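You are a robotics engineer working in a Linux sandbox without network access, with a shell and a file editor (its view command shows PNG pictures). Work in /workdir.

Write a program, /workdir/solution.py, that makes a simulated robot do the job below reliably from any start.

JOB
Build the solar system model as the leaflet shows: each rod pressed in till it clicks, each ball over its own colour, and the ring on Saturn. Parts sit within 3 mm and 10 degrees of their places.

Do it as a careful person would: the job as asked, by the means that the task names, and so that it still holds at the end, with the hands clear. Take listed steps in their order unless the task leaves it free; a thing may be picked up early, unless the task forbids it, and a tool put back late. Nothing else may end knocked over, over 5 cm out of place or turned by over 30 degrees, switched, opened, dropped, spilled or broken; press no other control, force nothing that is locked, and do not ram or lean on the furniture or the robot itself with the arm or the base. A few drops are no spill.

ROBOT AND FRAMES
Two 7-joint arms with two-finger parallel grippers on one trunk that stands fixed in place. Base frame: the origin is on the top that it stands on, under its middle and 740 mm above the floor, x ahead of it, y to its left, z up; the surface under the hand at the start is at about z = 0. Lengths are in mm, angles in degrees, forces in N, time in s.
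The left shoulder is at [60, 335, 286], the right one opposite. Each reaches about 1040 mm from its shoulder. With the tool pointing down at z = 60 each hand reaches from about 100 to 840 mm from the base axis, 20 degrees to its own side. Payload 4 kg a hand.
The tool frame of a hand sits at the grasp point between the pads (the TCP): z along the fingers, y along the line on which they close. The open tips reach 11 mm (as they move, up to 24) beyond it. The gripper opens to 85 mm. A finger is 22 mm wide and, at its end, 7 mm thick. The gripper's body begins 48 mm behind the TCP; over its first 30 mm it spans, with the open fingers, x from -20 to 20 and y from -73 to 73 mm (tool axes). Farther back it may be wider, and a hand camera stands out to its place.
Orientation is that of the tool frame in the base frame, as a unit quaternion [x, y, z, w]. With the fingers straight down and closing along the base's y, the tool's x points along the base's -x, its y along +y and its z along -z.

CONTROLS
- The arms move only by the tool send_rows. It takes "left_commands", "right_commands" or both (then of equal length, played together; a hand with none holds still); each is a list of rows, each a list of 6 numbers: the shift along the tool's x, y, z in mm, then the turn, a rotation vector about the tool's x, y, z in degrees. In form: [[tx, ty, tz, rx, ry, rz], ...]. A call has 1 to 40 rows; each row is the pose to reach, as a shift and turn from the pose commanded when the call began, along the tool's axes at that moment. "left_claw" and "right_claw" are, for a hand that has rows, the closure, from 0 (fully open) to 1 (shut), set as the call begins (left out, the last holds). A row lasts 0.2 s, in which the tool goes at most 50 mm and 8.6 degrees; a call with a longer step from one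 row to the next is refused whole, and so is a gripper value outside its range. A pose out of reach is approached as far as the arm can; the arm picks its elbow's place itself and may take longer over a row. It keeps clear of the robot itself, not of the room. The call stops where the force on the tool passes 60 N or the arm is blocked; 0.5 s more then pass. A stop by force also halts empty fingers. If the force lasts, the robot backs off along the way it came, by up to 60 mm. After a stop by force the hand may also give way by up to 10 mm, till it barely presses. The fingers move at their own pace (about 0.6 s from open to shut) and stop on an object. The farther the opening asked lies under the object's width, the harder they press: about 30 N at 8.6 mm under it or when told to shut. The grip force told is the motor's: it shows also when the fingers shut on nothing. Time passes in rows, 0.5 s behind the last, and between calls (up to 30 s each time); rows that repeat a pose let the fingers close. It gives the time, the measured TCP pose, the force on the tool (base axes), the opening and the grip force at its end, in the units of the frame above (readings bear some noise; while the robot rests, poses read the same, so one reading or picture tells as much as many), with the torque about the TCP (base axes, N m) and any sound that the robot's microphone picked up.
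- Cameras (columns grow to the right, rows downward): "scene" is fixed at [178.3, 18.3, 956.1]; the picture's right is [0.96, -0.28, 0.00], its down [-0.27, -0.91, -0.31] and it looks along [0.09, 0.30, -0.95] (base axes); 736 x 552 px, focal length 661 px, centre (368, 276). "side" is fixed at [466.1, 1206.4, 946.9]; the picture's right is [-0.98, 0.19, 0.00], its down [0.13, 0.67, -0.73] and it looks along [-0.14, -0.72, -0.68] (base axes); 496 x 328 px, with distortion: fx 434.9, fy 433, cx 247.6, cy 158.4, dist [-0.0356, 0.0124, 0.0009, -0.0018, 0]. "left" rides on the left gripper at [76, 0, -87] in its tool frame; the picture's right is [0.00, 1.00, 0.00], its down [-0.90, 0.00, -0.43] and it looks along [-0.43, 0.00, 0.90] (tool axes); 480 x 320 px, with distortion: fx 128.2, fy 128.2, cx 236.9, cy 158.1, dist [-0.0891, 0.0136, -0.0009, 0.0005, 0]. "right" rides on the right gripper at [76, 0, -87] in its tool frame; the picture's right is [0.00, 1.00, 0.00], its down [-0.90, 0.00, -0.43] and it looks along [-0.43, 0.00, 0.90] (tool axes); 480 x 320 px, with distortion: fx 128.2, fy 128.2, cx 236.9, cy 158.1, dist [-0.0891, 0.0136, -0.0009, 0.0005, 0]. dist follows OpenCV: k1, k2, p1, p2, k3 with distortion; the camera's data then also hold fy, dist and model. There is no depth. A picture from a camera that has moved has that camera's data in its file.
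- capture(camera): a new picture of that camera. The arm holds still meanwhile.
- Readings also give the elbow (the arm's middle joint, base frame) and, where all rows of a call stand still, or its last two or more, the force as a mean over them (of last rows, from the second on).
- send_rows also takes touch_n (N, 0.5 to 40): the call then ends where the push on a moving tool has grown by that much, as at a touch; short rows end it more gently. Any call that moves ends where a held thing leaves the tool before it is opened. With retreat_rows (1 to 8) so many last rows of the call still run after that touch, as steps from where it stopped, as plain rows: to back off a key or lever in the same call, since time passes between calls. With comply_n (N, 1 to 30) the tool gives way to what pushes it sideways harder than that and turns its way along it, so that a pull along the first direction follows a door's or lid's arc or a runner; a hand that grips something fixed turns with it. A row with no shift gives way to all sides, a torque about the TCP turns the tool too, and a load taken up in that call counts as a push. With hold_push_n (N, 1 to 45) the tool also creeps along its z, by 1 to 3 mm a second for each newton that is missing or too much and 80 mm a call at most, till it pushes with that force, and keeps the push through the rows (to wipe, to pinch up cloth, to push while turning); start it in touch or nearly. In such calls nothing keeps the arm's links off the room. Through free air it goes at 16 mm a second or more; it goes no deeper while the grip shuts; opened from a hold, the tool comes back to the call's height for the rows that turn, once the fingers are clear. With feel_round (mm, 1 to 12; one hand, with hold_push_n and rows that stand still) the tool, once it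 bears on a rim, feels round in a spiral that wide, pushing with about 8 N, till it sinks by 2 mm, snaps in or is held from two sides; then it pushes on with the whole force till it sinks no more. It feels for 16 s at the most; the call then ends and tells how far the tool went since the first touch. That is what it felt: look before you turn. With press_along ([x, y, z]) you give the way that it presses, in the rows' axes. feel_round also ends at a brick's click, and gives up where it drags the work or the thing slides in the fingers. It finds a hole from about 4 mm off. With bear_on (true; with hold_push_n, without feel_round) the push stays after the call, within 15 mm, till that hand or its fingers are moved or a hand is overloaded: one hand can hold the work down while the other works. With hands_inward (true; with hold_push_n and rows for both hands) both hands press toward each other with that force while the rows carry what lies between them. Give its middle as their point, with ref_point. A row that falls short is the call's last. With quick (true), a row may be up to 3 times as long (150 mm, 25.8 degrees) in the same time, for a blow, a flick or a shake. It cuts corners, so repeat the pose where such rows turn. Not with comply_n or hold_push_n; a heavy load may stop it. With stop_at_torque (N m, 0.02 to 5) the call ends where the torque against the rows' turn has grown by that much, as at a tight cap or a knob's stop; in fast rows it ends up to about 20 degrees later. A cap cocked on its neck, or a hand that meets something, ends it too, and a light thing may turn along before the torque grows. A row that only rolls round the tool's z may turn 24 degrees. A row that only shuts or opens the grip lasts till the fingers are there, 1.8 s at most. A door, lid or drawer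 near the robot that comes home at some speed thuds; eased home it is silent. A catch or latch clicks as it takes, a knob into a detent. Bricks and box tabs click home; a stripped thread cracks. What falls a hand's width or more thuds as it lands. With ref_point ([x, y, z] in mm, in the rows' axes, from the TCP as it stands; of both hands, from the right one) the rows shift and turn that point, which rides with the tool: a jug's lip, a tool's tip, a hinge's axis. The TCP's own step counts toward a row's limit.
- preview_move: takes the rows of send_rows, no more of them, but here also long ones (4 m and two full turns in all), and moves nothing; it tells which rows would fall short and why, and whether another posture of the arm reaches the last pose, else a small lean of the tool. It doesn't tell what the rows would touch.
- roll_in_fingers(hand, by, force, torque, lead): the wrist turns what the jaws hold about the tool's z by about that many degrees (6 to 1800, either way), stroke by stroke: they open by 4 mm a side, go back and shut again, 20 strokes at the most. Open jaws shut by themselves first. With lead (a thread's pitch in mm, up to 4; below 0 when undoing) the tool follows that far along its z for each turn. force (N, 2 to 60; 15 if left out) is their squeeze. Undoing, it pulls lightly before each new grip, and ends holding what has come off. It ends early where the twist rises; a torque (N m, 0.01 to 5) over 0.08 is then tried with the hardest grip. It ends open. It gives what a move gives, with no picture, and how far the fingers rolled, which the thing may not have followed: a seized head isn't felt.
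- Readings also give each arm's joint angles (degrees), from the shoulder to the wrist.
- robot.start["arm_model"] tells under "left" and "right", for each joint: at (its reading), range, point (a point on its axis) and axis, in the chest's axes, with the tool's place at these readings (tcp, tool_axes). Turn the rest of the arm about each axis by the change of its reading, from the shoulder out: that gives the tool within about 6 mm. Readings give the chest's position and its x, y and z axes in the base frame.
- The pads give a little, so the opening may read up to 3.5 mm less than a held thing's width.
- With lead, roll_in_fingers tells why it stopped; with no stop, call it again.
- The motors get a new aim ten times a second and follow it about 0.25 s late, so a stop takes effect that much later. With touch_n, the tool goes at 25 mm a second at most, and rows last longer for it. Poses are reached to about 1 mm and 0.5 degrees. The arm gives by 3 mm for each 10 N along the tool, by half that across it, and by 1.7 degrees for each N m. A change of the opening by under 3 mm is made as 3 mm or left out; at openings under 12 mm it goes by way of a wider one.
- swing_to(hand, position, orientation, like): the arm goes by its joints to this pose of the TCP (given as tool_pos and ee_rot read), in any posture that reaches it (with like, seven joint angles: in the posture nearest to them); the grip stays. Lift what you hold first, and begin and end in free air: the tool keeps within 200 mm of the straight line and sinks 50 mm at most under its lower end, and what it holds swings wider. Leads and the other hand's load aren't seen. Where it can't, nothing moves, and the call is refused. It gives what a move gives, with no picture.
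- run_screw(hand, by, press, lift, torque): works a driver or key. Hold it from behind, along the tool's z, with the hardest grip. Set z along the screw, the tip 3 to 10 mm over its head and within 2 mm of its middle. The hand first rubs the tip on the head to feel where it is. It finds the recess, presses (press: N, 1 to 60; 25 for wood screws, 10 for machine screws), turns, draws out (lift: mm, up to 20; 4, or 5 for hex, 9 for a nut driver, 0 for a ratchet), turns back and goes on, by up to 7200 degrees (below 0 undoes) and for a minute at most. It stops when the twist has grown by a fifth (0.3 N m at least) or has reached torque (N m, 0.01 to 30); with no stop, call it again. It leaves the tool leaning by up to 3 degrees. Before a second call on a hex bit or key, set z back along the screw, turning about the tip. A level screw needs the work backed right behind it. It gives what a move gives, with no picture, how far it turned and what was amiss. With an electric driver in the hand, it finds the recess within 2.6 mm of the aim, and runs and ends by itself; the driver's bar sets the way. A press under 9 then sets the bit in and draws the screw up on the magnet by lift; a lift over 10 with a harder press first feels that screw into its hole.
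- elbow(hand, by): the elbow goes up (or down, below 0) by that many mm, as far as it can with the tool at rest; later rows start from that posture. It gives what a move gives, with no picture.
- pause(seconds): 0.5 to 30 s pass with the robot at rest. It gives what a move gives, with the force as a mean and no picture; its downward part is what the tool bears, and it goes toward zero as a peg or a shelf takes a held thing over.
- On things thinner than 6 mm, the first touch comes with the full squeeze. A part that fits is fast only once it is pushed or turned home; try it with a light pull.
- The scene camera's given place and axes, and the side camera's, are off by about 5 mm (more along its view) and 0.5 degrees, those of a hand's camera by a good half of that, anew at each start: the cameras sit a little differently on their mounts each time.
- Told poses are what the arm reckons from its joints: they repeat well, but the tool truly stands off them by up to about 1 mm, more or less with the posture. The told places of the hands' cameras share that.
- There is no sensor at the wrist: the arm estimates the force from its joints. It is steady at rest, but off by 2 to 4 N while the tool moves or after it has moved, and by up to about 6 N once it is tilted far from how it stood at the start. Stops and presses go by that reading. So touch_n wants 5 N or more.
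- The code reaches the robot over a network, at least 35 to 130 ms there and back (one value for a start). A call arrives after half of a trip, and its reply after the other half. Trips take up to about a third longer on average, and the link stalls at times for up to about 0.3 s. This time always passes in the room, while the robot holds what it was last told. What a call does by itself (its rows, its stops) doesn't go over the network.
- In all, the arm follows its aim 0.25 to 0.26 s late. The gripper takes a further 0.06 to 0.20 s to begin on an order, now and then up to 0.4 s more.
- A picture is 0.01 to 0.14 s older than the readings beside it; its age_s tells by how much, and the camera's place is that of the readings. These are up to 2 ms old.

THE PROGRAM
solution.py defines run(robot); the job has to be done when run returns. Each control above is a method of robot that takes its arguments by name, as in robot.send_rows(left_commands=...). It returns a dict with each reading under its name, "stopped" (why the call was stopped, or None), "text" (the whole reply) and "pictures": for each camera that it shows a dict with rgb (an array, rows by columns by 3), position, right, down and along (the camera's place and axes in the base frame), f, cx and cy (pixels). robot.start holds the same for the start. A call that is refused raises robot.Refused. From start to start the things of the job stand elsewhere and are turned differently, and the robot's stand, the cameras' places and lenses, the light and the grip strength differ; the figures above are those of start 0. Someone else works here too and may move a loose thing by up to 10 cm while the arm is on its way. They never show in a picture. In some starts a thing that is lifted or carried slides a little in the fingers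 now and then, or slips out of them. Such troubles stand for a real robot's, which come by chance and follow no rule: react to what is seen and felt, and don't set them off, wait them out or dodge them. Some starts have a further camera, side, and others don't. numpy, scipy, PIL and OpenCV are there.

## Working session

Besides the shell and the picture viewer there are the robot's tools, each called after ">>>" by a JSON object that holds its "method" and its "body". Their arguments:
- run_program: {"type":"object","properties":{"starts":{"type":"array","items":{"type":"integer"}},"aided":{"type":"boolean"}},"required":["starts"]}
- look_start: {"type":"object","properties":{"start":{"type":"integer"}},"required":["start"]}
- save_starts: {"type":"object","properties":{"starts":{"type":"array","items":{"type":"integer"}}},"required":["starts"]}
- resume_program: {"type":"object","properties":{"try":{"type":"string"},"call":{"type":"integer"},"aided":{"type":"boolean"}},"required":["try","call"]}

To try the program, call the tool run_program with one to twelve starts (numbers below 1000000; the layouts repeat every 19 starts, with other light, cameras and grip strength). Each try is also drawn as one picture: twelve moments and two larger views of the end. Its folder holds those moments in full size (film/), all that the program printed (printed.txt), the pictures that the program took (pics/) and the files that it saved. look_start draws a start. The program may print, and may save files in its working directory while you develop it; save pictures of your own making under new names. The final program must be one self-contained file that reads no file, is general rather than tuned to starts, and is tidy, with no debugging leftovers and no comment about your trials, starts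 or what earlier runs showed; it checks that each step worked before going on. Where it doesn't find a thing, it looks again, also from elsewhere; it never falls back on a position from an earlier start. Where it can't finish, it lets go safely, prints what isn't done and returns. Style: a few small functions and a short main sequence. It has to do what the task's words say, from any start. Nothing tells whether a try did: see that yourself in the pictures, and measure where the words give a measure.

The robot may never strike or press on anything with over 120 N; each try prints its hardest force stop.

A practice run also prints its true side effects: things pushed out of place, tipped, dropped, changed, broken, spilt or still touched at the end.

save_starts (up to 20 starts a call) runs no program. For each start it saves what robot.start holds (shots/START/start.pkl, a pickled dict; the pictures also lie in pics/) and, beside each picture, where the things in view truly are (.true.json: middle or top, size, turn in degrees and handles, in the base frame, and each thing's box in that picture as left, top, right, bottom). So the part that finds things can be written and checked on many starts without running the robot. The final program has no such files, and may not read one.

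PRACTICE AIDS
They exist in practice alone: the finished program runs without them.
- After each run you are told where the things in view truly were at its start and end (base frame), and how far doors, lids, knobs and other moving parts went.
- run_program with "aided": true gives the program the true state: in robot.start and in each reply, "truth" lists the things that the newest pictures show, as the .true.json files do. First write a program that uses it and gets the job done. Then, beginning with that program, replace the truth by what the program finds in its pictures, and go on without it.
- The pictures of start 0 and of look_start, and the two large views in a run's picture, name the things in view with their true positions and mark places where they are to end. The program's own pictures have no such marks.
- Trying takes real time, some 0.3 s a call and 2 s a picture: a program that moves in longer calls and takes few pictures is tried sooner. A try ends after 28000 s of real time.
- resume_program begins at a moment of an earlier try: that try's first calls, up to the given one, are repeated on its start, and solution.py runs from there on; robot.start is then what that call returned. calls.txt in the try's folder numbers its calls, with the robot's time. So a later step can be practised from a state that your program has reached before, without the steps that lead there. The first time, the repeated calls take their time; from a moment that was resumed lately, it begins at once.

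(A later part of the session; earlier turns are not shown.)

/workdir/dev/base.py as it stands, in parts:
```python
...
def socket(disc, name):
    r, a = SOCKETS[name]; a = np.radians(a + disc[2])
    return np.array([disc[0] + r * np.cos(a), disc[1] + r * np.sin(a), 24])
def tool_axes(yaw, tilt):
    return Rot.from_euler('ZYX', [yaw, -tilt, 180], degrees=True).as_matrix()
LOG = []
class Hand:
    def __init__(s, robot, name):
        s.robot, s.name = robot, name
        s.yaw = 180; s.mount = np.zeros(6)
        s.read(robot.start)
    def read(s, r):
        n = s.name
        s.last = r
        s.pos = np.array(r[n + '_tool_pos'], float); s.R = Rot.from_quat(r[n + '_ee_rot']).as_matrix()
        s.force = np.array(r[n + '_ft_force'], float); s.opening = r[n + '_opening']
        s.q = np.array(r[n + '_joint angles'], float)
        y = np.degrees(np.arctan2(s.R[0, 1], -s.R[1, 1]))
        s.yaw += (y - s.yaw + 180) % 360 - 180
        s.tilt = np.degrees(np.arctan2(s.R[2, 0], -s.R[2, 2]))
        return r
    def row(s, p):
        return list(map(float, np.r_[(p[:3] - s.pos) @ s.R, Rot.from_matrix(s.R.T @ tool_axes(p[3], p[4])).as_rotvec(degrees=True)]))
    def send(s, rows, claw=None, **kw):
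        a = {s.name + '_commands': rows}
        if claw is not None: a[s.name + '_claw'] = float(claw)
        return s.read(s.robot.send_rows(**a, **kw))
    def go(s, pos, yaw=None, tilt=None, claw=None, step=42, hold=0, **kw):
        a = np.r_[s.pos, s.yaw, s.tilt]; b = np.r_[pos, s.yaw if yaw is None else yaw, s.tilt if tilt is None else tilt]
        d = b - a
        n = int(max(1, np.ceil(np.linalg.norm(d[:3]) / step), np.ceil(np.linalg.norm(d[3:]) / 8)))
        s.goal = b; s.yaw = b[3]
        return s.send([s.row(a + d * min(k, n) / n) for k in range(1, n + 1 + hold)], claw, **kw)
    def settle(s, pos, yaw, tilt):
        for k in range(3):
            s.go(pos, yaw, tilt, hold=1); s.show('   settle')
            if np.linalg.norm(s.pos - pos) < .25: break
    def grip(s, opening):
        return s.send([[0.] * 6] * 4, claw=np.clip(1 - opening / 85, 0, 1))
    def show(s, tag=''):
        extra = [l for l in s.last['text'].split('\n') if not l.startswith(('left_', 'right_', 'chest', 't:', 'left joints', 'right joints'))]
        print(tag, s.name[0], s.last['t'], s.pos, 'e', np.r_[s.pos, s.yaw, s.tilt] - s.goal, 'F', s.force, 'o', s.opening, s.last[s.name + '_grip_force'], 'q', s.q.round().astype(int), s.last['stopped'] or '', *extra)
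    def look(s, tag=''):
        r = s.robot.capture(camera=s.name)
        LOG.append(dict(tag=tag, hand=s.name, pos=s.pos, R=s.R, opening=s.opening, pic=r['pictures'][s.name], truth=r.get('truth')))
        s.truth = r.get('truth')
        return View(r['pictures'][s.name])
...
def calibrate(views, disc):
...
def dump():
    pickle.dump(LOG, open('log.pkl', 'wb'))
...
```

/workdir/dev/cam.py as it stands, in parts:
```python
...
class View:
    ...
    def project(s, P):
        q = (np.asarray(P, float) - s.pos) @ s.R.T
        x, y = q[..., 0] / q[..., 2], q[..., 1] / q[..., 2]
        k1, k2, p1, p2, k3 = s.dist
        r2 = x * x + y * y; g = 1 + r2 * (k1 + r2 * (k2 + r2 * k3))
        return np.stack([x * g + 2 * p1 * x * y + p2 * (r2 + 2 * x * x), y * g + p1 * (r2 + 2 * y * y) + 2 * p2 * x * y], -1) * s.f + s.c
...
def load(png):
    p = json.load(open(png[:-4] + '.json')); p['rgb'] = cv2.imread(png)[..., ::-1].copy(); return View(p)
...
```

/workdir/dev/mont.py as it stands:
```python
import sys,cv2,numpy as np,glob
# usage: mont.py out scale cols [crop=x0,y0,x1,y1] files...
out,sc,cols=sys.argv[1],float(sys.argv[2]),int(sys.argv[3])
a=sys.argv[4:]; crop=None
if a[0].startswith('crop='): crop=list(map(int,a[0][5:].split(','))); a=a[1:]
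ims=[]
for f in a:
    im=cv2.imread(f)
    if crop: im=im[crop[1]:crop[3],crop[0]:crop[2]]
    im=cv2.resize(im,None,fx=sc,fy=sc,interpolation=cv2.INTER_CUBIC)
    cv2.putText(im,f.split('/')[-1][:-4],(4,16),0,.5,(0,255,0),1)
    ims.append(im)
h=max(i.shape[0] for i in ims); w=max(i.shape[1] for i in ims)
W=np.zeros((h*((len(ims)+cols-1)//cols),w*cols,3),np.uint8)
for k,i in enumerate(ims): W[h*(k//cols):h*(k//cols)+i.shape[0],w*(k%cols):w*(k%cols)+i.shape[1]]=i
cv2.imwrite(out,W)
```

```bash
cd /workdir; D=$(ls -d runs/* | tail -1); cat $D/printed.txt | tr -s ' ' | cut -c1-300
```

```text
[0.3 0. 0. ] e [-0.37 -0.07 0.1 ] [0. 0. 0.] [ -3.2 21.8 -7. 119.4 4. 38.7 -51.6]
[0.6 0. 0. ] e [-0.67 -0.07 0.1 ] [0. 0. 0.] [ -3.2 21.8 -7. 119.4 4. 38.7 -51.6]
[0.9 0. 0. ] e [0.8 0.43 0.11] [0. 0. 0.] [ -3.3 21.9 -7. 119.2 3.9 38.8 -51.5]
[1.2 0. 0. ] e [0.35 0.43 0.11] [0. 0. 0.] [ -3.3 21.9 -7. 119.2 4. 38.8 -51.5]
[1.5 0. 0. ] e [0.05 0.43 0.01] [0. 0. 0.] [ -3.3 21.9 -7. 119.2 4. 38.8 -51.5]
[1.2 0. 0. ] e [0.35 0.43 0.11] [0. 0. 0.] [ -3.3 21.9 -7. 119.2 4. 38.8 -51.5]
[0.9 0. 0. ] e [0.65 0.43 0.11] [0. 0. 0.] [ -3.3 21.9 -7. 119.2 4. 38.8 -51.5]
[0.6 0. 0. ] e [0.95 0.43 0.11] [0. 0. 0.] [ -3.3 21.9 -7. 119.2 4. 38.8 -51.5]
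[0.3 0. 0. ] e [-0.44 -0. 0.4 ] [0. 0. 0.] [ -3.2 21.7 -7. 119.4 4. 38.7 -51.6]
[-0. 0. 0.] e [-0. -0. 0.4] [0. 0. 0.] [ -3.2 21.8 -7. 119.4 4. 38.7 -51.6]
[-0. 0.3 0. ] e [-0. -0.3 0.4] [0. 0. 0.] [ -3.2 21.8 -7. 119.4 4. 38.7 -51.6]
[-0. 0.6 0. ] e [0.63 0.32 0.21] [0. 0. 0.] [ -3.1 21.9 -7. 119.2 4. 38.8 -51.7]
[-0. 0.9 0. ] e [ 0.56 -0.05 0.31] [0. 0. 0.] [ -3.1 21.9 -7. 119.3 4. 38.8 -51.7]
[-0. 1.2 0. ] e [-0.36 0.28 0.51] [0. 0. 0.] [ -3. 21.8 -7. 119.3 4. 38.7 -51.9]
[-0. 1.5 0. ] e [-0.22 -0.02 0.41] [0. 0. 0.] [ -3. 21.8 -7. 119.3 4. 38.7 -51.8]
[-0. 1.2 0. ] e [-0.22 0.28 0.51] [0. 0. 0.] [ -3. 21.8 -7. 119.3 4. 38.7 -51.8]
[-0. 0.9 0. ] e [-0.22 0.58 0.51] [0. 0. 0.] [ -3. 21.8 -7. 119.3 4. 38.7 -51.8]
[-0. 0.6 0. ] e [0.7 0.11 0.21] [0. 0. 0.] [ -3.2 21.9 -7. 119.3 3.9 38.8 -51.6]
[-0. 0.3 0. ] e [0.56 0.41 0.4 ] [0. 0. 0.] [ -3.1 21.9 -7. 119.3 4. 38.8 -51.7]
[-0. -0. 0.] e [-0.07 -0.21 0.5 ] [0. 0. 0.] [ -3.2 21.8 -7. 119.5 3.9 38.7 -51.6]
[-0. -0. 0.] e [-0. -0.14 0.5 ] [0. 0. 0.] [ -3.2 21.8 -7. 119.4 3.9 38.7 -51.6]
[-0. -0. 0.] e [-0. -0.14 0.5 ] [0. 0. 0.] [ -3.2 21.8 -7. 119.4 3.9 38.7 -51.6]
[-0. -0. -5.] e [ 0.5 0.52 -0.2 ] [-0.15 0.06 -0. ] [ -3.2 21.1 -7.1 119. 3.8 39.7 -51.5]
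[-0. -0. 0.] e [0.28 0.42 0.4 ] [0. 0. 0.] [ -3.1 21.8 -6.9 119.3 3.9 38.8 -51.6]
[-0. -0. -5.] e [0.22 0.24 0.6 ] [-0.15 0.06 -0. ] [ -3.2 21.2 -7. 119. 3.8 39.6 -51.5]
[-0. -0. 0.] e [ 0.14 -0. 0.1 ] [0. 0. 0.] [ -3.1 21.8 -6.9 119.4 3.9 38.8 -51.6]
[ 5. -0. 0.] e [ 0.16 -0.06 0.21] [ 0. 0. -0.11] [ -3.6 22.1 -6.8 118.8 3.8 39. -50.9]
[ 0. -0. 0.] e [0.28 0.14 0.3 ] [0. 0. 0.] [ -3. 21.8 -6.8 119.3 3.9 38.7 -51.5]
[0. 5. 0.] e [0.19 0.3 0.33] [0. 0. 0.] [ -2.4 22.2 -6.8 118.7 3.9 39. -52.2]
[0. 0. 0.] e [0.14 0.42 0.5 ] [-0.11 -0.04 -0. ] [ -3. 21.8 -6.8 119.4 3.8 38.7 -51.5]
[5. 0. 0.] e [-0.19 0.15 0.51] [ 0. 0. -0.11] [ -3.5 22.1 -6.7 118.8 3.8 38.9 -50.9]
[0. 0. 0.] e [0.42 0.56 0.8 ] [-0.04 0.11 0. ] [ -2.9 21.8 -6.7 119.4 3.8 38.6 -51.5]
[0. 5. 0.] e [0.62 0.16 0.83] [0. 0. 0.] [ -2.4 22.2 -6.7 118.7 3.9 39. -52. ]
[0. 0. 0.] e [-0.43 0.14 0.5 ] [0. 0. 0.] [ -2.9 21.7 -6.7 119.5 3.8 38.7 -51.5]
slow
[5. 0. 0.] e [-0.55 0.22 0.61] [0. 0. 0.] [ -3.4 22.1 -6.6 118.9 3.8 38.9 -50.9]
[0. 0. 0.] e [0.21 0.21 0.4 ] [0. 0. 0.] [ -2.9 21.8 -6.7 119.4 3.7 38.7 -51.4]
[0. 5. 0.] e [ 0.34 -0.12 0.73] [0. 0. 0.] [ -2.4 22.2 -6.6 118.8 3.8 38.9 -51.9]
[0. 0. 0.] e [0.42 0.28 0.8 ] [0. 0. 0.] [ -2.9 21.8 -6.6 119.4 3.7 38.6 -51.4]
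hold
[5. 0. 0.] e [-0.12 -0.06 0.71] [0. 0. 0.] [ -3.3 22.1 -6.5 118.9 3.7 38.8 -50.8]
[0. 0. 0.] e [-0.29 0.28 0.8 ] [0. 0. 0.] [ -2.8 21.8 -6.6 119.5 3.7 38.6 -51.4]
[0. 5. 0.] e [0.05 0.58 0.63] [0. 0. 0.] [ -2.2 22.2 -6.5 118.7 3.7 39. -52. ]
[0. 0. 0.] e [0.07 0.49 0.6 ] [0. 0. 0.] [ -2.7 21.8 -6.5 119.4 3.7 38.7 -51.4]
```

```bash
cd /workdir; python3 - <<'E'
s=open('dev/base.py').read()
a=s.index('class Hand:'); b=s.index('    def show(')
new='''class Hand:
    def __init__(s, robot, name):
        s.robot, s.name = robot, name
        s.mount = np.zeros(6)
        s.read(robot.start); s.cp, s.cR = s.pos, s.R; s.yaw = 180; s.angles()
    def read(s, r):
        n = s.name
        s.last = r
        s.pos = np.array(r[n + '_tool_pos'], float); s.R = Rot.from_quat(r[n + '_ee_rot']).as_matrix()
        s.force = np.array(r[n + '_ft_force'], float); s.opening = r[n + '_opening']
        s.q = np.array(r[n + '_joint angles'], float)
        return r
    def angles(s):
        y = np.degrees(np.arctan2(s.cR[0, 1], -s.cR[1, 1]))
        s.yaw += (y - s.yaw + 180) % 360 - 180
        s.tilt = np.degrees(np.arctan2(s.cR[2, 0], -s.cR[2, 2]))
    def row(s, p):
        return list(map(float, np.r_[(p[:3] - s.cp) @ s.cR, Rot.from_matrix(s.cR.T @ tool_axes(p[3], p[4])).as_rotvec(degrees=True)]))
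    def send(s, rows, claw=None, **kw):
        a = {s.name + '_commands': rows}
        if claw is not None: a[s.name + '_claw'] = float(claw)
        return s.read(s.robot.send_rows(**a, **kw))
    def go(s, pos, yaw=None, tilt=None, claw=None, step=42, hold=0, **kw):
        a = np.r_[s.cp, s.yaw, s.tilt]; b = np.r_[pos, s.yaw if yaw is None else yaw, s.tilt if tilt is None else tilt]
        d = b - a
        n = int(max(1, np.ceil(np.linalg.norm(d[:3]) / step), np.ceil(np.linalg.norm(d[3:]) / 8)))
        s.goal = b; s.yaw = b[3]
        r = s.send([s.row(a + d * min(k, n) / n) for k in range(1, n + 1 + hold)], claw, **kw)
        s.cp, s.cR = b[:3], tool_axes(*b[3:])
        if r['stopped']:
            u = d[:3] / (np.linalg.norm(d[:3]) + 1e-9); s.cp = a[:3] + u * ((s.pos - a[:3]) @ u)
        if np.linalg.norm(s.force) < 4 and (np.linalg.norm(s.pos - s.cp) > 2.5 or np.abs(s.R - s.cR).max() > .025):
            print('RESYNC'); s.cp, s.cR = s.pos, s.R
        s.angles()
        return r
    def grip(s, opening):
        return s.send([[0.] * 6] * 4, claw=np.clip(1 - opening / 85, 0, 1))
'''
s=s[:a]+new+s[b:]
s=s.replace("s.last['stopped'] or '', *extra)","*[e[:50] for e in extra])").replace("np.r_[s.pos, s.yaw, s.tilt] - s.goal","s.pos - s.goal[:3]")
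open('dev/base.py','w').write(s)
E
tail -2 runs/004_start0/calls.txt
cat > dev/e5.py <<'E'
def run(robot):
    L, R = Hand(robot, 'left'), Hand(robot, 'right')
    L.yaw = 45; R.yaw = 45; L.angles(); R.angles()
    L.go([400, 500, 300]); L.show()
    V = []
    for y, t in ((60, 20), (0, 20), (120, 20), (60, 40)):
        R.go([320, 270, 140], y, t, hold=1); R.show(); V.append(R.look('cal'))
    R.mount, disc = calibrate(V, [340.5, 313, -143])
    b = np.array([166, 88, 25.9]); y, t = 70, 30
    off = np.array([-3, 0, 16.5])
    p = b - tool_axes(y, t) @ off
    R.go([*p[:2], 160], y, t, claw=.45); R.go(p + [0, 0, 40], y, t); R.look('over'); R.go(p, y, t, step=15); R.show(); R.look('at')
    R.grip(0); R.show('grip'); R.look('grip')
    R.go(p + [0, 0, 20], step=5); R.show('lift'); R.go([*p[:2], 160]); R.look('lifted')
    y = 60
    c = socket(disc, 'earth') * [1, 1, 0] + [0, 0, 89 + 13.7] - tool_axes(y, t) @ off
    print('contact expected at', c)
    R.go([*c[:2], 160], y, t); R.look('hover')
    for dx, dy in ((0,0),(1.5,0),(-1.5,0),(0,1.5),(0,-1.5),(3,0),(-3,0),(0,3),(0,-3),(6,0)):
        p = c + [dx, dy, 0]
        R.go(p + [0,0,5], hold=1); R.show(f'at {dx} {dy}')
        R.go(p - [0,0,6], step=1, touch_n=5); R.show('   touch')
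        R.go(p + [0,0,5])
    R.look('hover')
    print([(t['centre'], t['foot_top_z'], t['tilt']) for t in R.truth if 'earth' in t['name']])
    dump()
E
cat dev/base.py dev/e5.py > solution.py
```

```text
90 128.4 s send_rows
91 128.4 s capture
```

>>> {"method": "resume_program", "body": {"try": "runs/004_start0", "call": 90, "aided": true}}

```text
start 0: the program ran to its end; ended at 200 s after 52 calls; force stops 0; side effects: ss earth is still touched; picture: runs/006_start0/film.png
truly, at the start (base frame, mm): orbit disc middle [341.0, 312.0, 12.0], turned -143.0 degrees; sun ball middle [217.0, 139.0, 39.0], turned -135.0 degrees; mercury ball middle [109.0, 181.0, 23.0], turned -119.0 degrees; venus ball middle [19.0, 153.0, 25.0], turned -133.0 degrees; earth ball middle [166.0, 88.0, 26.0], turned -135.0 degrees; mars ball middle [97.0, 259.0, 24.0], turned -144.0 degrees; jupiter ball middle [115.0, 37.0, 35.0], turned -135.0 degrees; saturn ball middle [55.0, 98.0, 30.0], turned -135.0 degrees; uranus ball middle [157.0, 199.0, 28.0], turned -135.0 degrees; neptune ball middle [46.0, 209.0, 28.0], turned -135.0 degrees; planet ring middle [562.0, 435.0, 17.0], turned 135.0 degrees; long rod middle [460.0, 467.0, 57.0], turned 135.0 degrees; medium rod middle [417.0, 509.0, 46.0], turned 135.0 degrees; medium rod middle [453.0, 544.0, 46.0], turned 135.0 degrees; medium rod middle [488.0, 580.0, 46.0], turned 135.0 degrees; short rod middle [375.0, 552.0, 35.0], turned 135.0 degrees
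truly, at the end (base frame, mm): orbit disc middle [340.0, 313.0, 12.0], turned -143.0 degrees; sun ball middle [217.0, 139.0, 39.0], turned -135.0 degrees; mercury ball middle [109.0, 181.0, 23.0], turned -119.0 degrees; venus ball middle [19.0, 153.0, 25.0], turned -133.0 degrees; earth ball middle [419.0, 318.0, 107.0], turned -145.0 degrees; mars ball middle [97.0, 259.0, 24.0], turned -144.0 degrees; jupiter ball middle [115.0, 37.0, 35.0], turned -135.0 degrees; saturn ball middle [55.0, 98.0, 30.0], turned -135.0 degrees; uranus ball middle [157.0, 199.0, 28.0], turned -135.0 degrees; neptune ball middle [46.0, 209.0, 28.0], turned -135.0 degrees; planet ring middle [562.0, 435.0, 17.0], turned 135.0 degrees; long rod middle [460.0, 467.0, 57.0], turned 135.0 degrees; medium rod middle [412.0, 316.0, 49.0], turned -174.0 degrees; medium rod middle [453.0, 544.0, 46.0], turned 135.0 degrees; medium rod middle [488.0, 580.0, 46.0], turned 135.0 degrees; short rod middle [375.0, 552.0, 35.0], turned 135.0 degrees
59] F [-0.6  0.4  1.9] o 29.5 29.6 q [ 68  48  12  76 -17  27  11]
   touch r 157.7 [409.2 312.2 112.1] e [-0.03 -0.1  -0.39] F [-0.3 -1.   1.5] o 29.5 29.7 q [ 68  49  11  76 -17  26  11]
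at 1.5 0 r 159.4 [410.3 312.3 122.8] e [-0.43  0.   -0.69] F [-1.   0.2 -0.1] o 29.5 30.3 q [ 68  49  12  76 -17  27  11]
   touch r 162.2 [410.1 312.6 112.5] e [-0.63  0.3   0.01] F [-1.1 -0.9  1. ] o 29.5 30.4 q [ 68  49  11  76 -17  26  11]
at -1.5 0 r 163.9 [407.7 312.1 123.9] e [-0.03 -0.2   0.41] F [0.3 0.5 0.9] o 29.5 29.9 q [ 68  48  12  76 -17  27  11]
   touch r 166.6 [407.7 312.  112.4] e [-0.03 -0.3  -0.09] F [0.9 1.4 1.5] o 29.5 29.3 q [ 68  49  11  76 -17  26  11]
at 0 1.5 r 168.3 [408.9 314.1 123.2] e [-0.33  0.3  -0.29] F [-0.4  1.7  2.2] o 29.5 29.9 q [ 68  49  12  75 -17  27  10]
   touch r 171.9 [409.6 314.1 112.7] e [0.37 0.3  0.21] F [-1.5 -1.7  0.1] o 29.5 30.3 q [ 68  50  11  76 -17  26  11]
at 0 -1.5 r 174.3 [409.4 311.  123.5] e [0.17 0.2  0.01] F [-1.8 -0.7  1.3] o 29.5 29.9 q [ 68  48  11  76 -16  27  11]
   touch r 177.1 [409.4 311.4 112.4] e [ 0.17  0.6  -0.09] F [-1.1  0.   0.5] o 29.5 29.9 q [ 67  49  11  76 -17  26  11]
at 3 0 r 178.8 [411.6 312.2 123.1] e [-0.63 -0.1  -0.39] F [-0.2 -1.2 -0.1] o 29.5 30.0 q [ 67  49  11  75 -16  27  11]
   touch r 181.7 [411.4 312.4 111.7] e [-0.83  0.1  -0.79] F [-1.   0.6 -0.5] o 29.5 29.8 q [ 67  50  11  76 -16  26  11]
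at -3 0 r 183.4 [406.1 312.6 123.3] e [-0.13  0.3  -0.19] F [ 0.7  0.4 -0.5] o 29.5 29.6 q [ 69  48  13  76 -19  27  12]
RESYNC
   touch r 186.2 [407.2 312.8 115.4] e [0.97 0.5  2.91] F [ 2.2 -0.5  2.9] o 29.5 29.6 q [ 69  49  13  76 -19  26  12]
RESYNC
at 0 3 r 188.0 [409.9 315.8 123.8] e [0.67 0.5  0.31] F [-1.2 -0.3 -1.2] o 29.5 30.1 q [ 68  49  13  75 -19  28  12]
   touch r 190.6 [410.1 316.2 118.4] e [0.87 0.9  5.91] F [0.  0.9 1.3] o 29.5 29.8 q [ 68  49  13  75 -19  27  12] stopped in row 10 (right hand): the force on the t
at 0 -3 r 192.2 [409.7 310.1 124. ] e [0.47 0.8  0.51] F [ 2.  -0.5  0.4] o 29.5 29.4 q [ 68  48  12  76 -19  27  12]
   touch r 195.0 [409.3 310.1 112.9] e [0.07 0.8  0.41] F [-0.6  1.1 -0.4] o 29.5 29.2 q [ 68  49  12  77 -19  26  12]
at 6 0 r 196.7 [415.3 312.4 123. ] e [ 0.07  0.1  -0.49] F [0.2 0.5 1.8] o 29.5 29.8 q [ 68  49  12  75 -18  28  12]
   touch r 199.6 [416.  313.4 118.8] e [0.77 1.1  6.31] F [0.  0.7 2.7] o 29.5 30.0 q [ 67  49  12  75 -18  27  12] stopped in row 11 (right hand): the force on the t
[([419.0, 318.0, 107.0], [91.0, 123.0], 4)]
```

```bash
cd /workdir; D=$(ls -d runs/* | tail -1); head -14 $D/printed.txt | tr -s ' ' | cut -c1-200; ls $D/pics/*.png | tail -12 | tr '\n' ' '
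```

```text
 l 130.3 [400.1 501.1 299.9] e [ 0.1 1.1 -0.1] F [-0.8 0.8 1.4] o 85.3 0.1 q [-24 11 4 95 -1 74 -17]
 r 133.1 [319.7 270.3 139.4] e [-0.3 0.3 -0.6] F [-1.9 0.6 0.3] o 85.3 0.1 q [71 42 6 80 -2 38 -6]
 r 135.5 [319.8 270.6 139.7] e [-0.2 0.6 -0.3] F [0.5 0.1 0.8] o 85.3 0.0 q [ 89 54 32 61 -7 63 -68]
 r 139.4 [320.1 270.6 140.2] e [0.1 0.6 0.2] F [1.3 0.1 1.4] o 85.3 0.1 q [ 47 51 -25 66 2 55 58]
 r 141.8 [320.5 270.4 140.1] e [0.5 0.4 0.1] F [-0.6 0.3 0.1] o 85.3 0.0 q [ 77 38 11 103 -18 0 7]
calib [ -1.03 1.02 7.19 0.12 -0.27 0.44 340.14 313.72 -142.23] 0.09762353401947749 24
 r 147.1 [163.6 82.9 41.7] e [-0.47 0.21 0.01] F [-1.2 0.3 0.1] o 47.2 0.0 q [ 79 37 -1 140 -11 -27 2]
grip r 148.9 [163.6 83. 41.8] e [-0.47 0.31 0.11] F [-1.1 0.5 0.1] o 29.5 29.6 q [ 79 37 -1 140 -11 -27 2]
lift r 150.3 [163.6 83.1 61.8] e [-0.47 0.41 0.11] F [ 0. 0.6 -0.8] o 29.5 29.6 q [ 79 33 0 139 -12 -22 3]
contact expected at [409.23 312.3 118.49]
at 0 0 r 155.0 [409.3 311.8 122.9] e [ 0.07 -0.5 -0.59] F [-0.6 0.4 1.9] o 29.5 29.6 q [ 68 48 12 76 -17 27 11]
 touch r 157.7 [409.2 312.2 112.1] e [-0.03 -0.1 -0.39] F [-0.3 -1. 1.5] o 29.5 29.7 q [ 68 49 11 76 -17 26 11]
at 1.5 0 r 159.4 [410.3 312.3 122.8] e [-0.43 0. -0.69] F [-1. 0.2 -0.1] o 29.5 30.3 q [ 68 49 12 76 -17 27 11]
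 touch r 162.2 [410.1 312.6 112.5] e [-0.63 0.3 0.01] F [-1.1 -0.9 1. ] o 29.5 30.4 q [ 68 49 11 76 -17 26 11]
runs/006_start0/pics/115_right.png runs/006_start0/pics/118_right.png runs/006_start0/pics/120_right.png runs/006_start0/pics/122_right.png runs/006_start0/pics/126_right.png runs/006_start0/pics/128_right.png runs/006_start0/pics/130_right.png runs/006_start0/pics/133_right.png runs/006_start0/pics/136_right.png runs/006_start0/pics/171_right.png 
```

```bash
cd /workdir; tail -1 runs/006_start0/calls.txt; cat > dev/e6.py <<'E'
def tr(h, *names):
    h.look(); print([(t['name'], t['centre'], t['foot_top_z'], t['tilt']) for t in h.truth if any(n in t['name'] for n in names)])
def run(robot):
    L, R = Hand(robot, 'left'), Hand(robot, 'right')
    L.yaw = 45; R.yaw = 45; L.angles(); R.angles()
    c = np.array([409.23, 312.3, 118.49])
    R.go(c + [0, 0, 4], 60, 30)
    for k in range(4, 26, 2):
        R.go(c - [0, 0, k], hold=2); R.show('in')
        if R.force[2] > 16: break
    tr(R, 'earth')
    R.go(R.pos, hold=1); R.grip(45); tr(R, 'earth'); R.go(c + [0, 0, 60]); tr(R, 'earth', 'medium')
    y, t = 100, 30
    b = np.array([55, 98, 29]); off = np.array([0, 0, 14]); p = b - tool_axes(y, t) @ off
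    R.go([200, 100, 200], y, t, claw=.25)
    R.go([*p[:2], 160]); R.go(p + [0, 0, 40]); R.look('over'); R.go(p, step=15); R.show(); R.look('at')
    L.go([562, 435, 200], 0, 0, claw=0); L.go([562, 435, 60], 0, 0); L.look('ring'); L.go([530, 435, 40], 0, -30); L.look('ring'); L.go([562, 435, 200], 0, 0)
    R.grip(0); R.show('grip'); R.go([*p[:2], 160]); R.look('lifted')
    R.go([300, 250, 200], 60, 50); R.show(); L.go([380, 390, 150], -120, 70); L.show(); L.look('saturn')
    dump()
E
cat dev/base.py dev/e6.py > solution.py
```

```text
142 200.4 s capture
```

>>> {"method": "resume_program", "body": {"try": "runs/006_start0", "call": 141, "aided": true}}

```text
start 0: the program ran to its end; ended at 241 s after 36 calls; force stops 0; side effects: ss saturn is still touched; picture: runs/007_start0/film.png
truly, at the start (base frame, mm): orbit disc middle [341.0, 312.0, 12.0], turned -143.0 degrees; sun ball middle [217.0, 139.0, 39.0], turned -135.0 degrees; mercury ball middle [109.0, 181.0, 23.0], turned -119.0 degrees; venus ball middle [19.0, 153.0, 25.0], turned -133.0 degrees; earth ball middle [166.0, 88.0, 26.0], turned -135.0 degrees; mars ball middle [97.0, 259.0, 24.0], turned -144.0 degrees; jupiter ball middle [115.0, 37.0, 35.0], turned -135.0 degrees; saturn ball middle [55.0, 98.0, 30.0], turned -135.0 degrees; uranus ball middle [157.0, 199.0, 28.0], turned -135.0 degrees; neptune ball middle [46.0, 209.0, 28.0], turned -135.0 degrees; planet ring middle [562.0, 435.0, 17.0], turned 135.0 degrees; long rod middle [460.0, 467.0, 57.0], turned 135.0 degrees; medium rod middle [417.0, 509.0, 46.0], turned 135.0 degrees; medium rod middle [453.0, 544.0, 46.0], turned 135.0 degrees; medium rod middle [488.0, 580.0, 46.0], turned 135.0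 degrees; short rod middle [375.0, 552.0, 35.0], turned 135.0 degrees
truly, at the end (base frame, mm): orbit disc middle [340.0, 313.0, 12.0], turned -143.0 degrees; sun ball middle [217.0, 139.0, 39.0], turned -135.0 degrees; mercury ball middle [109.0, 181.0, 23.0], turned -119.0 degrees; venus ball middle [19.0, 153.0, 25.0], turned -133.0 degrees; earth ball middle [412.0, 317.0, 86.0], turned -144.0 degrees; mars ball middle [97.0, 259.0, 24.0], turned -144.0 degrees; jupiter ball middle [115.0, 37.0, 35.0], turned -135.0 degrees; saturn ball middle [304.0, 258.0, 190.0], turned -175.0 degrees; uranus ball middle [157.0, 199.0, 28.0], turned -135.0 degrees; neptune ball middle [46.0, 209.0, 28.0], turned -135.0 degrees; planet ring middle [562.0, 435.0, 17.0], turned 135.0 degrees; long rod middle [460.0, 467.0, 57.0], turned 135.0 degrees; medium rod middle [412.0, 316.0, 49.0], turned -174.0 degrees; medium rod middle [453.0, 544.0, 46.0], turned 135.0 degrees; medium rod middle [488.0, 580.0, 46.0], turned 135.0 degrees; short rod middle [375.0, 552.0, 35.0], turned 135.0 degrees
in r 202.2 [408.9 313.3 115.4] e [-0.33  1.    0.91] F [0.4 1.6 0. ] o 29.5 29.8 q [ 69  49  13  76 -18  26  11]
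in r 203.4 [409. 313. 113.] e [-0.23  0.7   0.51] F [0.8 0.6 0.2] o 29.5 29.5 q [ 68  49  12  76 -18  26  12]
in r 204.5 [409.1 313.  111.7] e [-0.13  0.7   1.21] F [ 0.8  0.3 -0.1] o 29.5 30.3 q [ 68  50  12  76 -18  26  12]
in r 205.7 [409.1 312.6 109.2] e [-0.13  0.3   0.71] F [ 1.6  0.  -0.3] o 29.5 29.7 q [ 68  50  12  76 -18  26  12]
in r 206.8 [409.4 312.5 107.2] e [0.17 0.2  0.71] F [ 0.5 -0.6 -0.4] o 29.5 29.4 q [ 68  50  12  76 -18  25  12]
in r 208.0 [409.1 312.5 104.8] e [-0.13  0.2   0.31] F [-0.6 -0.2 -0.8] o 29.5 29.3 q [ 68  50  12  76 -18  25  12]
in r 209.2 [409.3 312.4 103.9] e [0.07 0.1  1.41] F [-0.7 -0.2 -0.4] o 29.5 30.3 q [ 68  50  12  76 -18  25  12]
in r 210.3 [409.1 312.1 101.6] e [-0.13 -0.2   1.11] F [-1.2  0.7 -0.1] o 29.5 29.8 q [ 68  50  12  77 -18  24  12]
RESYNC
in r 211.5 [409.5 313.2 101.7] e [0.27 0.9  3.21] F [-1.3 -0.4  2.9] o 29.5 29.6 q [ 68  50  12  76 -18  24  12]
in r 212.7 [409.6 313.3 101.6] e [0.37 1.   5.11] F [-1.6 -0.2  8. ] o 29.5 29.8 q [ 68  50  11  77 -18  24  12]
in r 213.9 [409.8 313.6 101.6] e [0.57 1.3  7.11] F [-1.7 -0.4  9.8] o 29.5 29.9 q [ 68  50  11  77 -18  24  12]
[('earth ball', [413.0, 319.0, 86.0], [71.0, 102.0], 3)]
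[('earth ball', [412.0, 317.0, 86.0], [72.0, 101.0], 0)]
[('earth ball', [412.0, 317.0, 86.0], [72.0, 101.0], 0), ('medium rod', [412.0, 316.0, 49.0], [9.0, 89.0], 0), ('medium rod', [453.0, 544.0, 46.0], [6.0, 86.0], 0), ('medium rod', [488.0, 580.0, 46.0], [6.0, 86.0], 0)]
 r 223.8 [54.6 92.  40.5] e [-1.62  0.89 -0.62] F [-0.7  1.6  0.2] o 64.1 0.1 q [ 63  42 -30 139 -22 -28  41]
grip r 231.8 [55.  92.1 40.8] e [-1.22  0.99 -0.32] F [-0.2  1.3  0.2] o 43.6 29.7 q [ 63  42 -30 139 -22 -28  41]
 r 236.5 [299.2 250.9 199.1] e [-0.8  0.9 -0.9] F [ 0.5  1.1 -0.6] o 43.6 29.7 q [ 66  30  -9 114 -46 -18  39]
 l 240.7 [379.4 390.7 150. ] e [-0.6  0.7  0. ] F [1.8 0.1 3.9] o 85.3 0.1 q [-61  75 -56  80   4  98 124]
```

```bash
cd /workdir; D=$(ls -d runs/* | tail -1); head -9 $D/printed.txt | tr -s ' ' | cut -c1-200; python3 dev/mont.py tmp/a.png 2.5 3 crop=120,60,360,260 runs/006_start0/pics/{126,128,130,136}_right.png $(ls $D/pics/*.png | tail -8)
```

```text
in r 202.2 [408.9 313.3 115.4] e [-0.33 1. 0.91] F [0.4 1.6 0. ] o 29.5 29.8 q [ 69 49 13 76 -18 26 11]
in r 203.4 [409. 313. 113.] e [-0.23 0.7 0.51] F [0.8 0.6 0.2] o 29.5 29.5 q [ 68 49 12 76 -18 26 12]
in r 204.5 [409.1 313. 111.7] e [-0.13 0.7 1.21] F [ 0.8 0.3 -0.1] o 29.5 30.3 q [ 68 50 12 76 -18 26 12]
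in r 205.7 [409.1 312.6 109.2] e [-0.13 0.3 0.71] F [ 1.6 0. -0.3] o 29.5 29.7 q [ 68 50 12 76 -18 26 12]
in r 206.8 [409.4 312.5 107.2] e [0.17 0.2 0.71] F [ 0.5 -0.6 -0.4] o 29.5 29.4 q [ 68 50 12 76 -18 25 12]
in r 208.0 [409.1 312.5 104.8] e [-0.13 0.2 0.31] F [-0.6 -0.2 -0.8] o 29.5 29.3 q [ 68 50 12 76 -18 25 12]
in r 209.2 [409.3 312.4 103.9] e [0.07 0.1 1.41] F [-0.7 -0.2 -0.4] o 29.5 30.3 q [ 68 50 12 76 -18 25 12]
in r 210.3 [409.1 312.1 101.6] e [-0.13 -0.2 1.11] F [-1.2 0.7 -0.1] o 29.5 29.8 q [ 68 50 12 77 -18 24 12]
RESYNC
```

View /workdir/tmp/a.png

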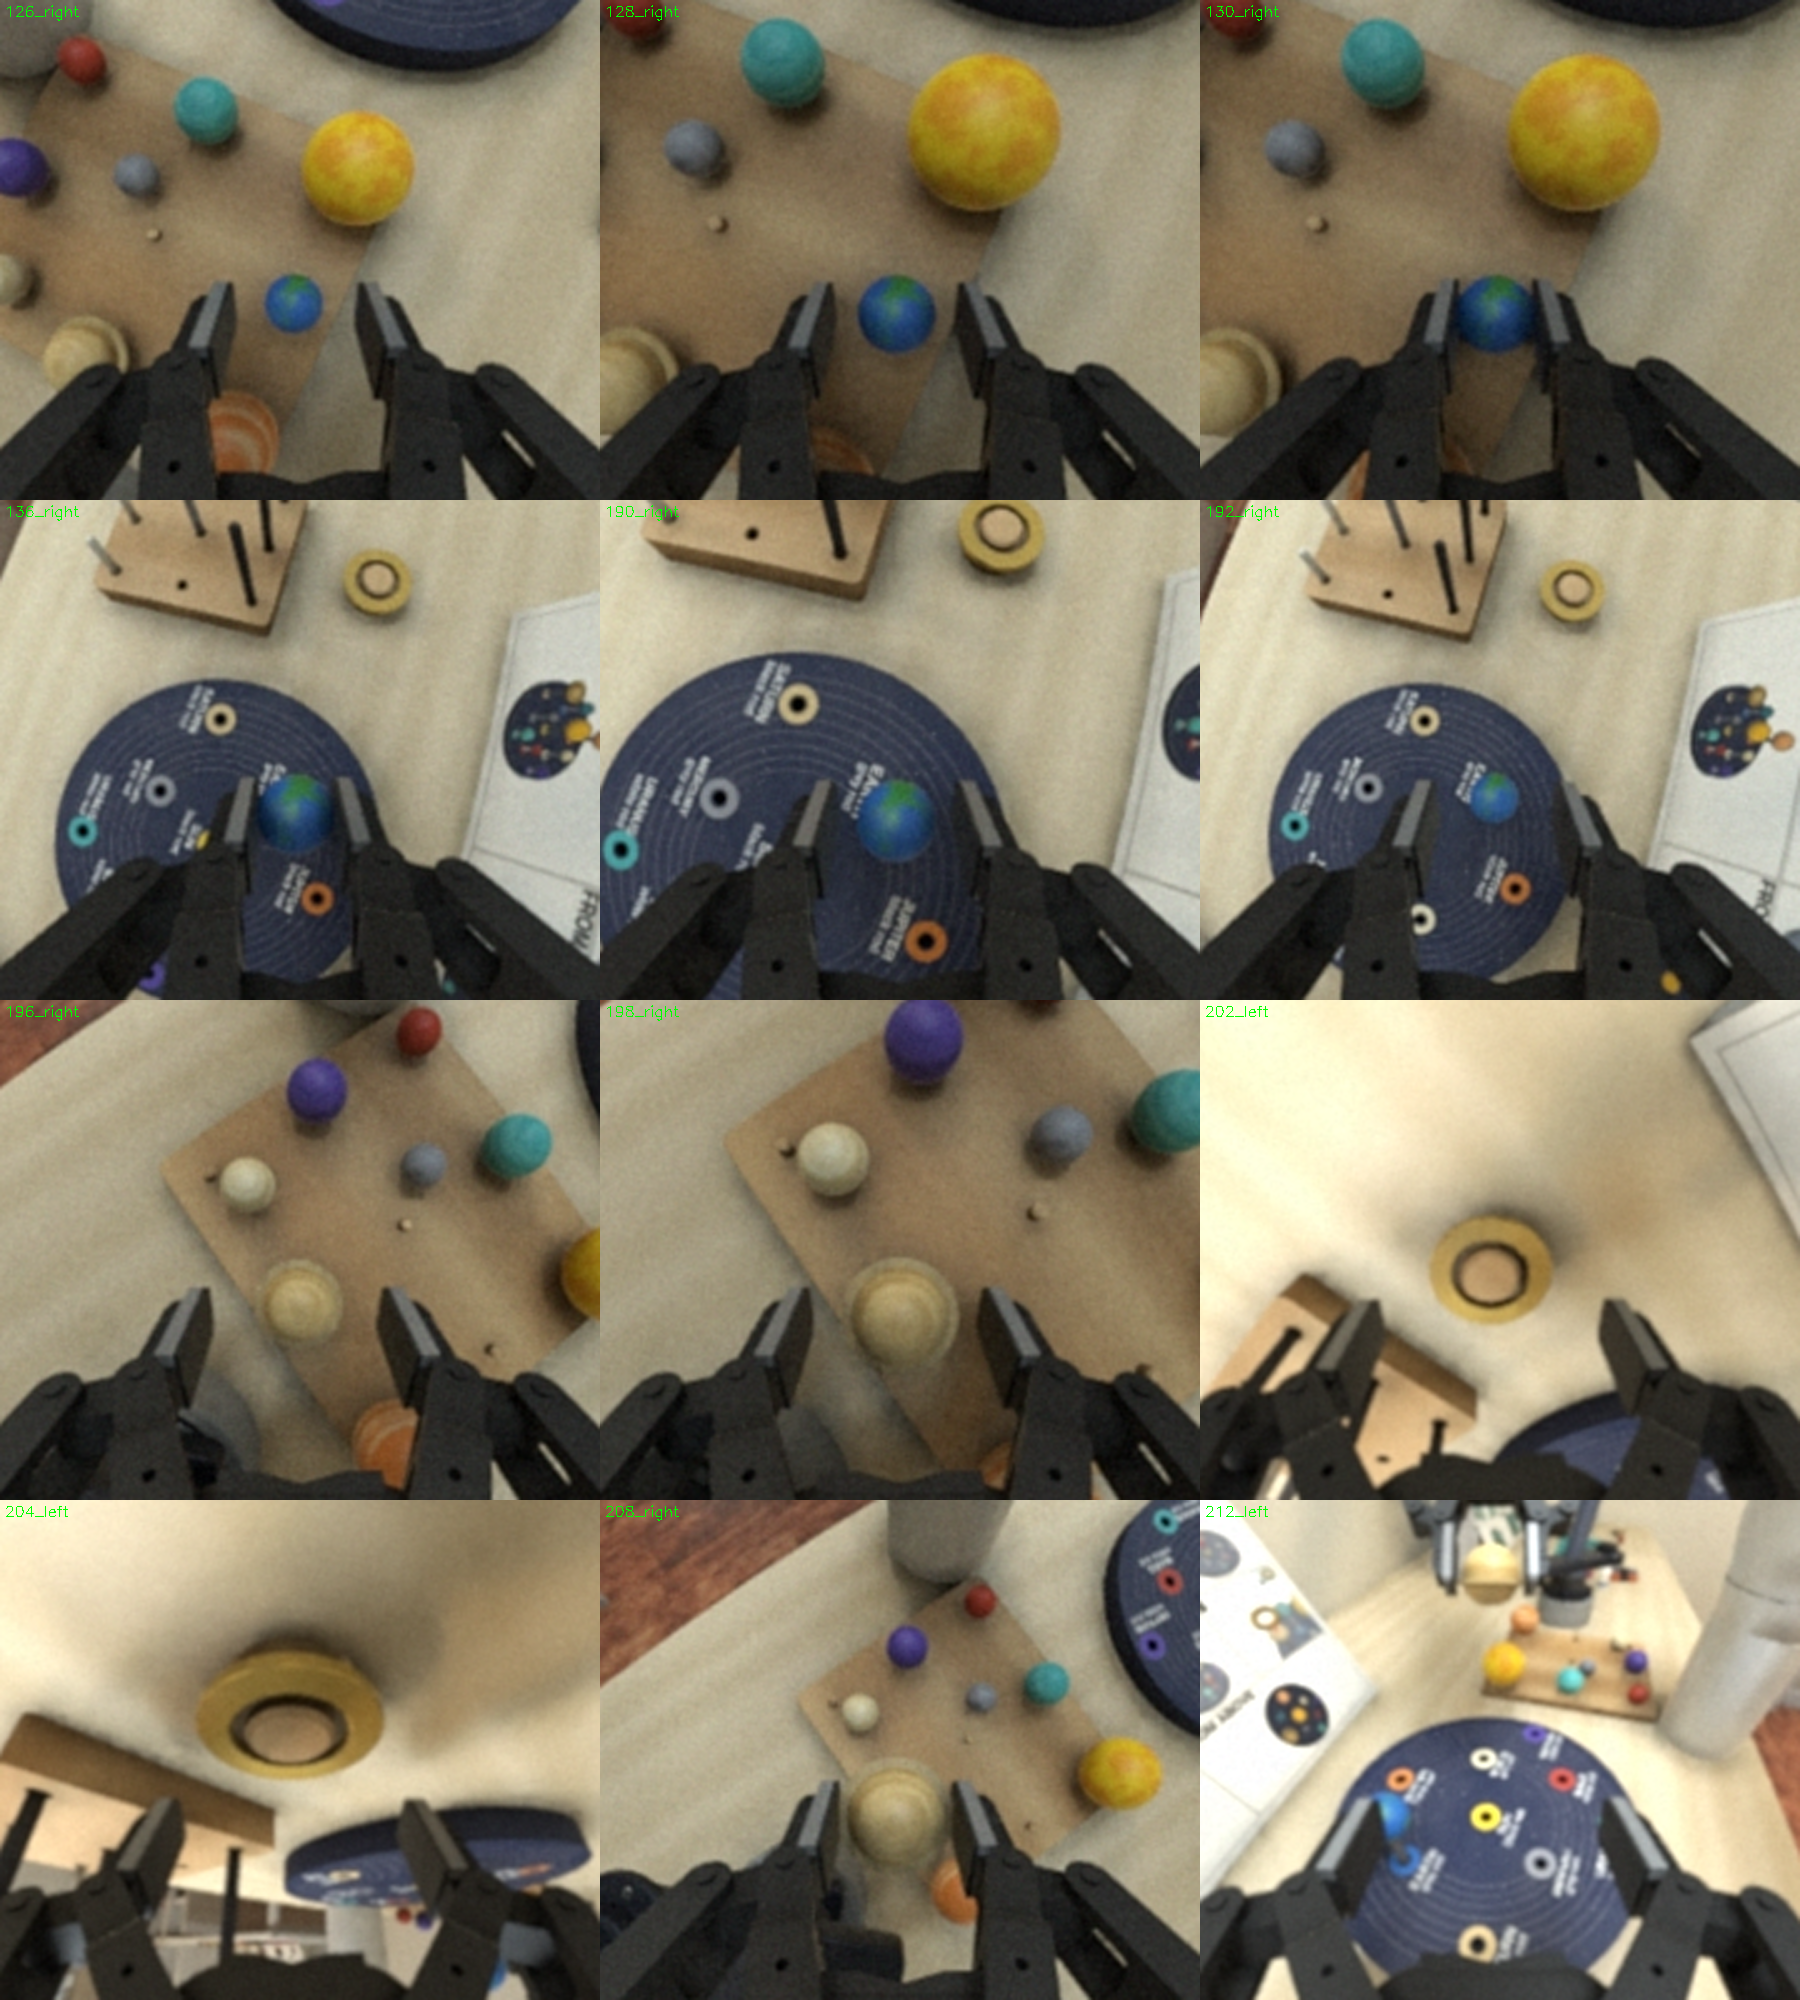

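```bash
cd /workdir; cat > tmp/t.py <<'E'
import sys; sys.path.insert(0,'dev')
from cam import *
C={}
for i in range(19):
  for cam in ('scene',):
    v=load(f'shots/{i}/pics/000_{cam}.png')
    for t in json.load(open(f'shots/{i}/pics/000_{cam}.true.json'))['things']:
        if 'ball' in t['name'] or 'ring' in t['name']:
            l,tp,r,b=t['box']; cx,cy,R=(l+r)/2,(tp+b)/2,(r-l)/2
            Y,X=np.mgrid[:v.rgb.shape[0],:v.rgb.shape[1]]; d=np.hypot(X-cx,Y-cy)/R
            m=(d<.65) if 'ball' in t['name'] else (d>.72)&(d<.9)
            C.setdefault(t['name'],[]).append(np.median(v.rgb[m],0))
    for n,p in (('table',[250,480,0]),('table2',[300,100,0]),('tray',[110,95,12]),('rack',[415,550,24])):
        uv=v.project(p).astype(int); C.setdefault(n,[]).append(np.median(v.rgb[uv[1]-3:uv[1]+4,uv[0]-3:uv[0]+4].reshape(-1,3),0))
for n,c in C.items():
    c=np.array(c); l=np.log(c+15); a=l[:,0]-l[:,1]; b=l[:,1]-l[:,2]
    print(f'{n:14s}',np.median(c,0),'rg',np.percentile(a,[0,50,100]),'gb',np.percentile(b,[0,50,100]),'L',np.percentile(c.mean(1),[0,50,100]))
for i in range(19):
    print(i,[np.percentile(load(f'shots/{i}/pics/000_{cam}.png').rgb.reshape(-1,3),90,axis=0).astype(int).tolist() for cam in ('scene','left','right')])
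E
python3 tmp/t.py
cat > tmp/t2.py <<'E'
import sys; sys.path.insert(0,'dev')
from cam import *
ims=[]
for f,box in (('shots/3/pics/000_side.png',(280,0,496,300)),('shots/8/pics/000_side.png',(150,28,496,328)),('shots/3/pics/000_scene.png',(0,0,400,300))):
    v=load(f); im=cv2.resize(v.rgb,None,fx=2,fy=2,interpolation=cv2.INTER_CUBIC)
    def circ(c,r):
        a=np.linspace(0,6.3,40); cv2.polylines(im,[(v.project(np.c_[c[0]+r*np.cos(a),c[1]+r*np.sin(a),a*0+c[2]])*2).astype(int)],0,(0,255,0),1)
    for z,r in ((0,50),(60,50),(120,50),(200,20),(300,20),(400,20),(500,20),(600,20)): circ((0,0,z),r)
    for z,r in ((0,48),(100,48),(200,48),(286,48)): circ((60,330,z),r)
    ims.append(im[box[1]*2:box[3]*2,box[0]*2:box[2]*2])
cv2.imwrite('tmp/a.png',np.hstack(ims)[...,::-1])
E
python3 tmp/t2.py
```

```text
sun ball       [186. 148.  40.] rg [0.17 0.22 0.26] gb [0.97 1.09 1.19] L [109. 125. 146.]
mercury ball   [104.5 109.5 114. ] rg [-0.08 -0.02  0.01] gb [-0.09 -0.04  0.01] L [ 89.5  109.33 130.67]
venus ball     [173. 162. 133.] rg [-0.01  0.05  0.1 ] gb [0.12 0.19 0.26] L [134.   155.67 182.83]
earth ball     [ 48.  90. 132.] rg [-0.57 -0.51 -0.46] gb [-0.39 -0.32 -0.15] L [ 73.17  89.   111.83]
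mars ball      [127.5  51.   39. ] rg [0.73 0.78 0.83] gb [0.14 0.2  0.27] L [58.67 71.33 84.67]
jupiter ball   [182. 122.  71.] rg [0.27 0.36 0.42] gb [0.34 0.45 0.53] L [100.   124.33 152.33]
saturn ball    [163. 144.  96.] rg [0.07 0.13 0.17] gb [0.27 0.35 0.4 ] L [111.33 134.67 155.  ]
uranus ball    [ 61. 126. 125.] rg [-0.7  -0.62 -0.58] gb [-0.04  0.01  0.06] L [ 87.17 103.67 128.67]
neptune ball   [ 69.5  57.  119.5] rg [0.1  0.15 0.2 ] gb [-0.67 -0.62 -0.55] L [67.33 82.17 98.  ]
planet ring    [175. 149.  87.] rg [0.08 0.14 0.17] gb [0.37 0.47 0.55] L [116.33 136.67 172.33]
table          [200. 186. 161.] rg [-0.03  0.05  0.09] gb [-0.16  0.13  0.18] L [ 63.67 181.   232.67]
table2         [170. 159. 132.] rg [-0.08  0.07  0.1 ] gb [-0.05  0.17  0.21] L [138.33 155.33 220.33]
tray           [136. 112.  81.] rg [0.14 0.19 0.24] gb [0.24 0.29 0.35] L [ 90.   109.   127.67]
rack           [174. 143. 104.] rg [0.11 0.17 0.23] gb [0.21 0.28 0.33] L [111.   140.67 157.  ]
0 [[187, 179, 155], [255, 254, 240], [168, 163, 152]]
1 [[211, 204, 186], [245, 240, 215], [202, 198, 182]]
2 [[203, 207, 189], [203, 210, 196], [209, 207, 201]]
3 [[230, 235, 237], [186, 184, 169], [245, 234, 218]]
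4 [[183, 170, 147], [185, 174, 152], [213, 210, 197]]
5 [[212, 207, 198], [205, 196, 181], [224, 215, 211]]
6 [[199, 186, 169], [188, 181, 172], [204, 192, 168]]
7 [[193, 184, 176], [162, 153, 139], [195, 189, 176]]
8 [[193, 188, 172], [184, 189, 178], [201, 197, 183]]
9 [[215, 206, 190], [224, 222, 208], [203, 199, 180]]
10 [[198, 190, 178], [192, 188, 174], [214, 208, 178]]
11 [[213, 203, 181], [200, 198, 182], [192, 182, 166]]
12 [[217, 212, 207], [208, 217, 209], [189, 172, 148]]
13 [[221, 218, 211], [231, 231, 217], [218, 216, 196]]
14 [[217, 215, 208], [224, 216, 193], [225, 218, 194]]
15 [[214, 208, 189], [203, 194, 175], [208, 205, 189]]
16 [[202, 199, 192], [183, 178, 170], [255, 255, 255]]
17 [[206, 195, 173], [195, 186, 159], [213, 206, 191]]
18 [[230, 225, 205], [202, 200, 181], [183, 188, 170]]
```

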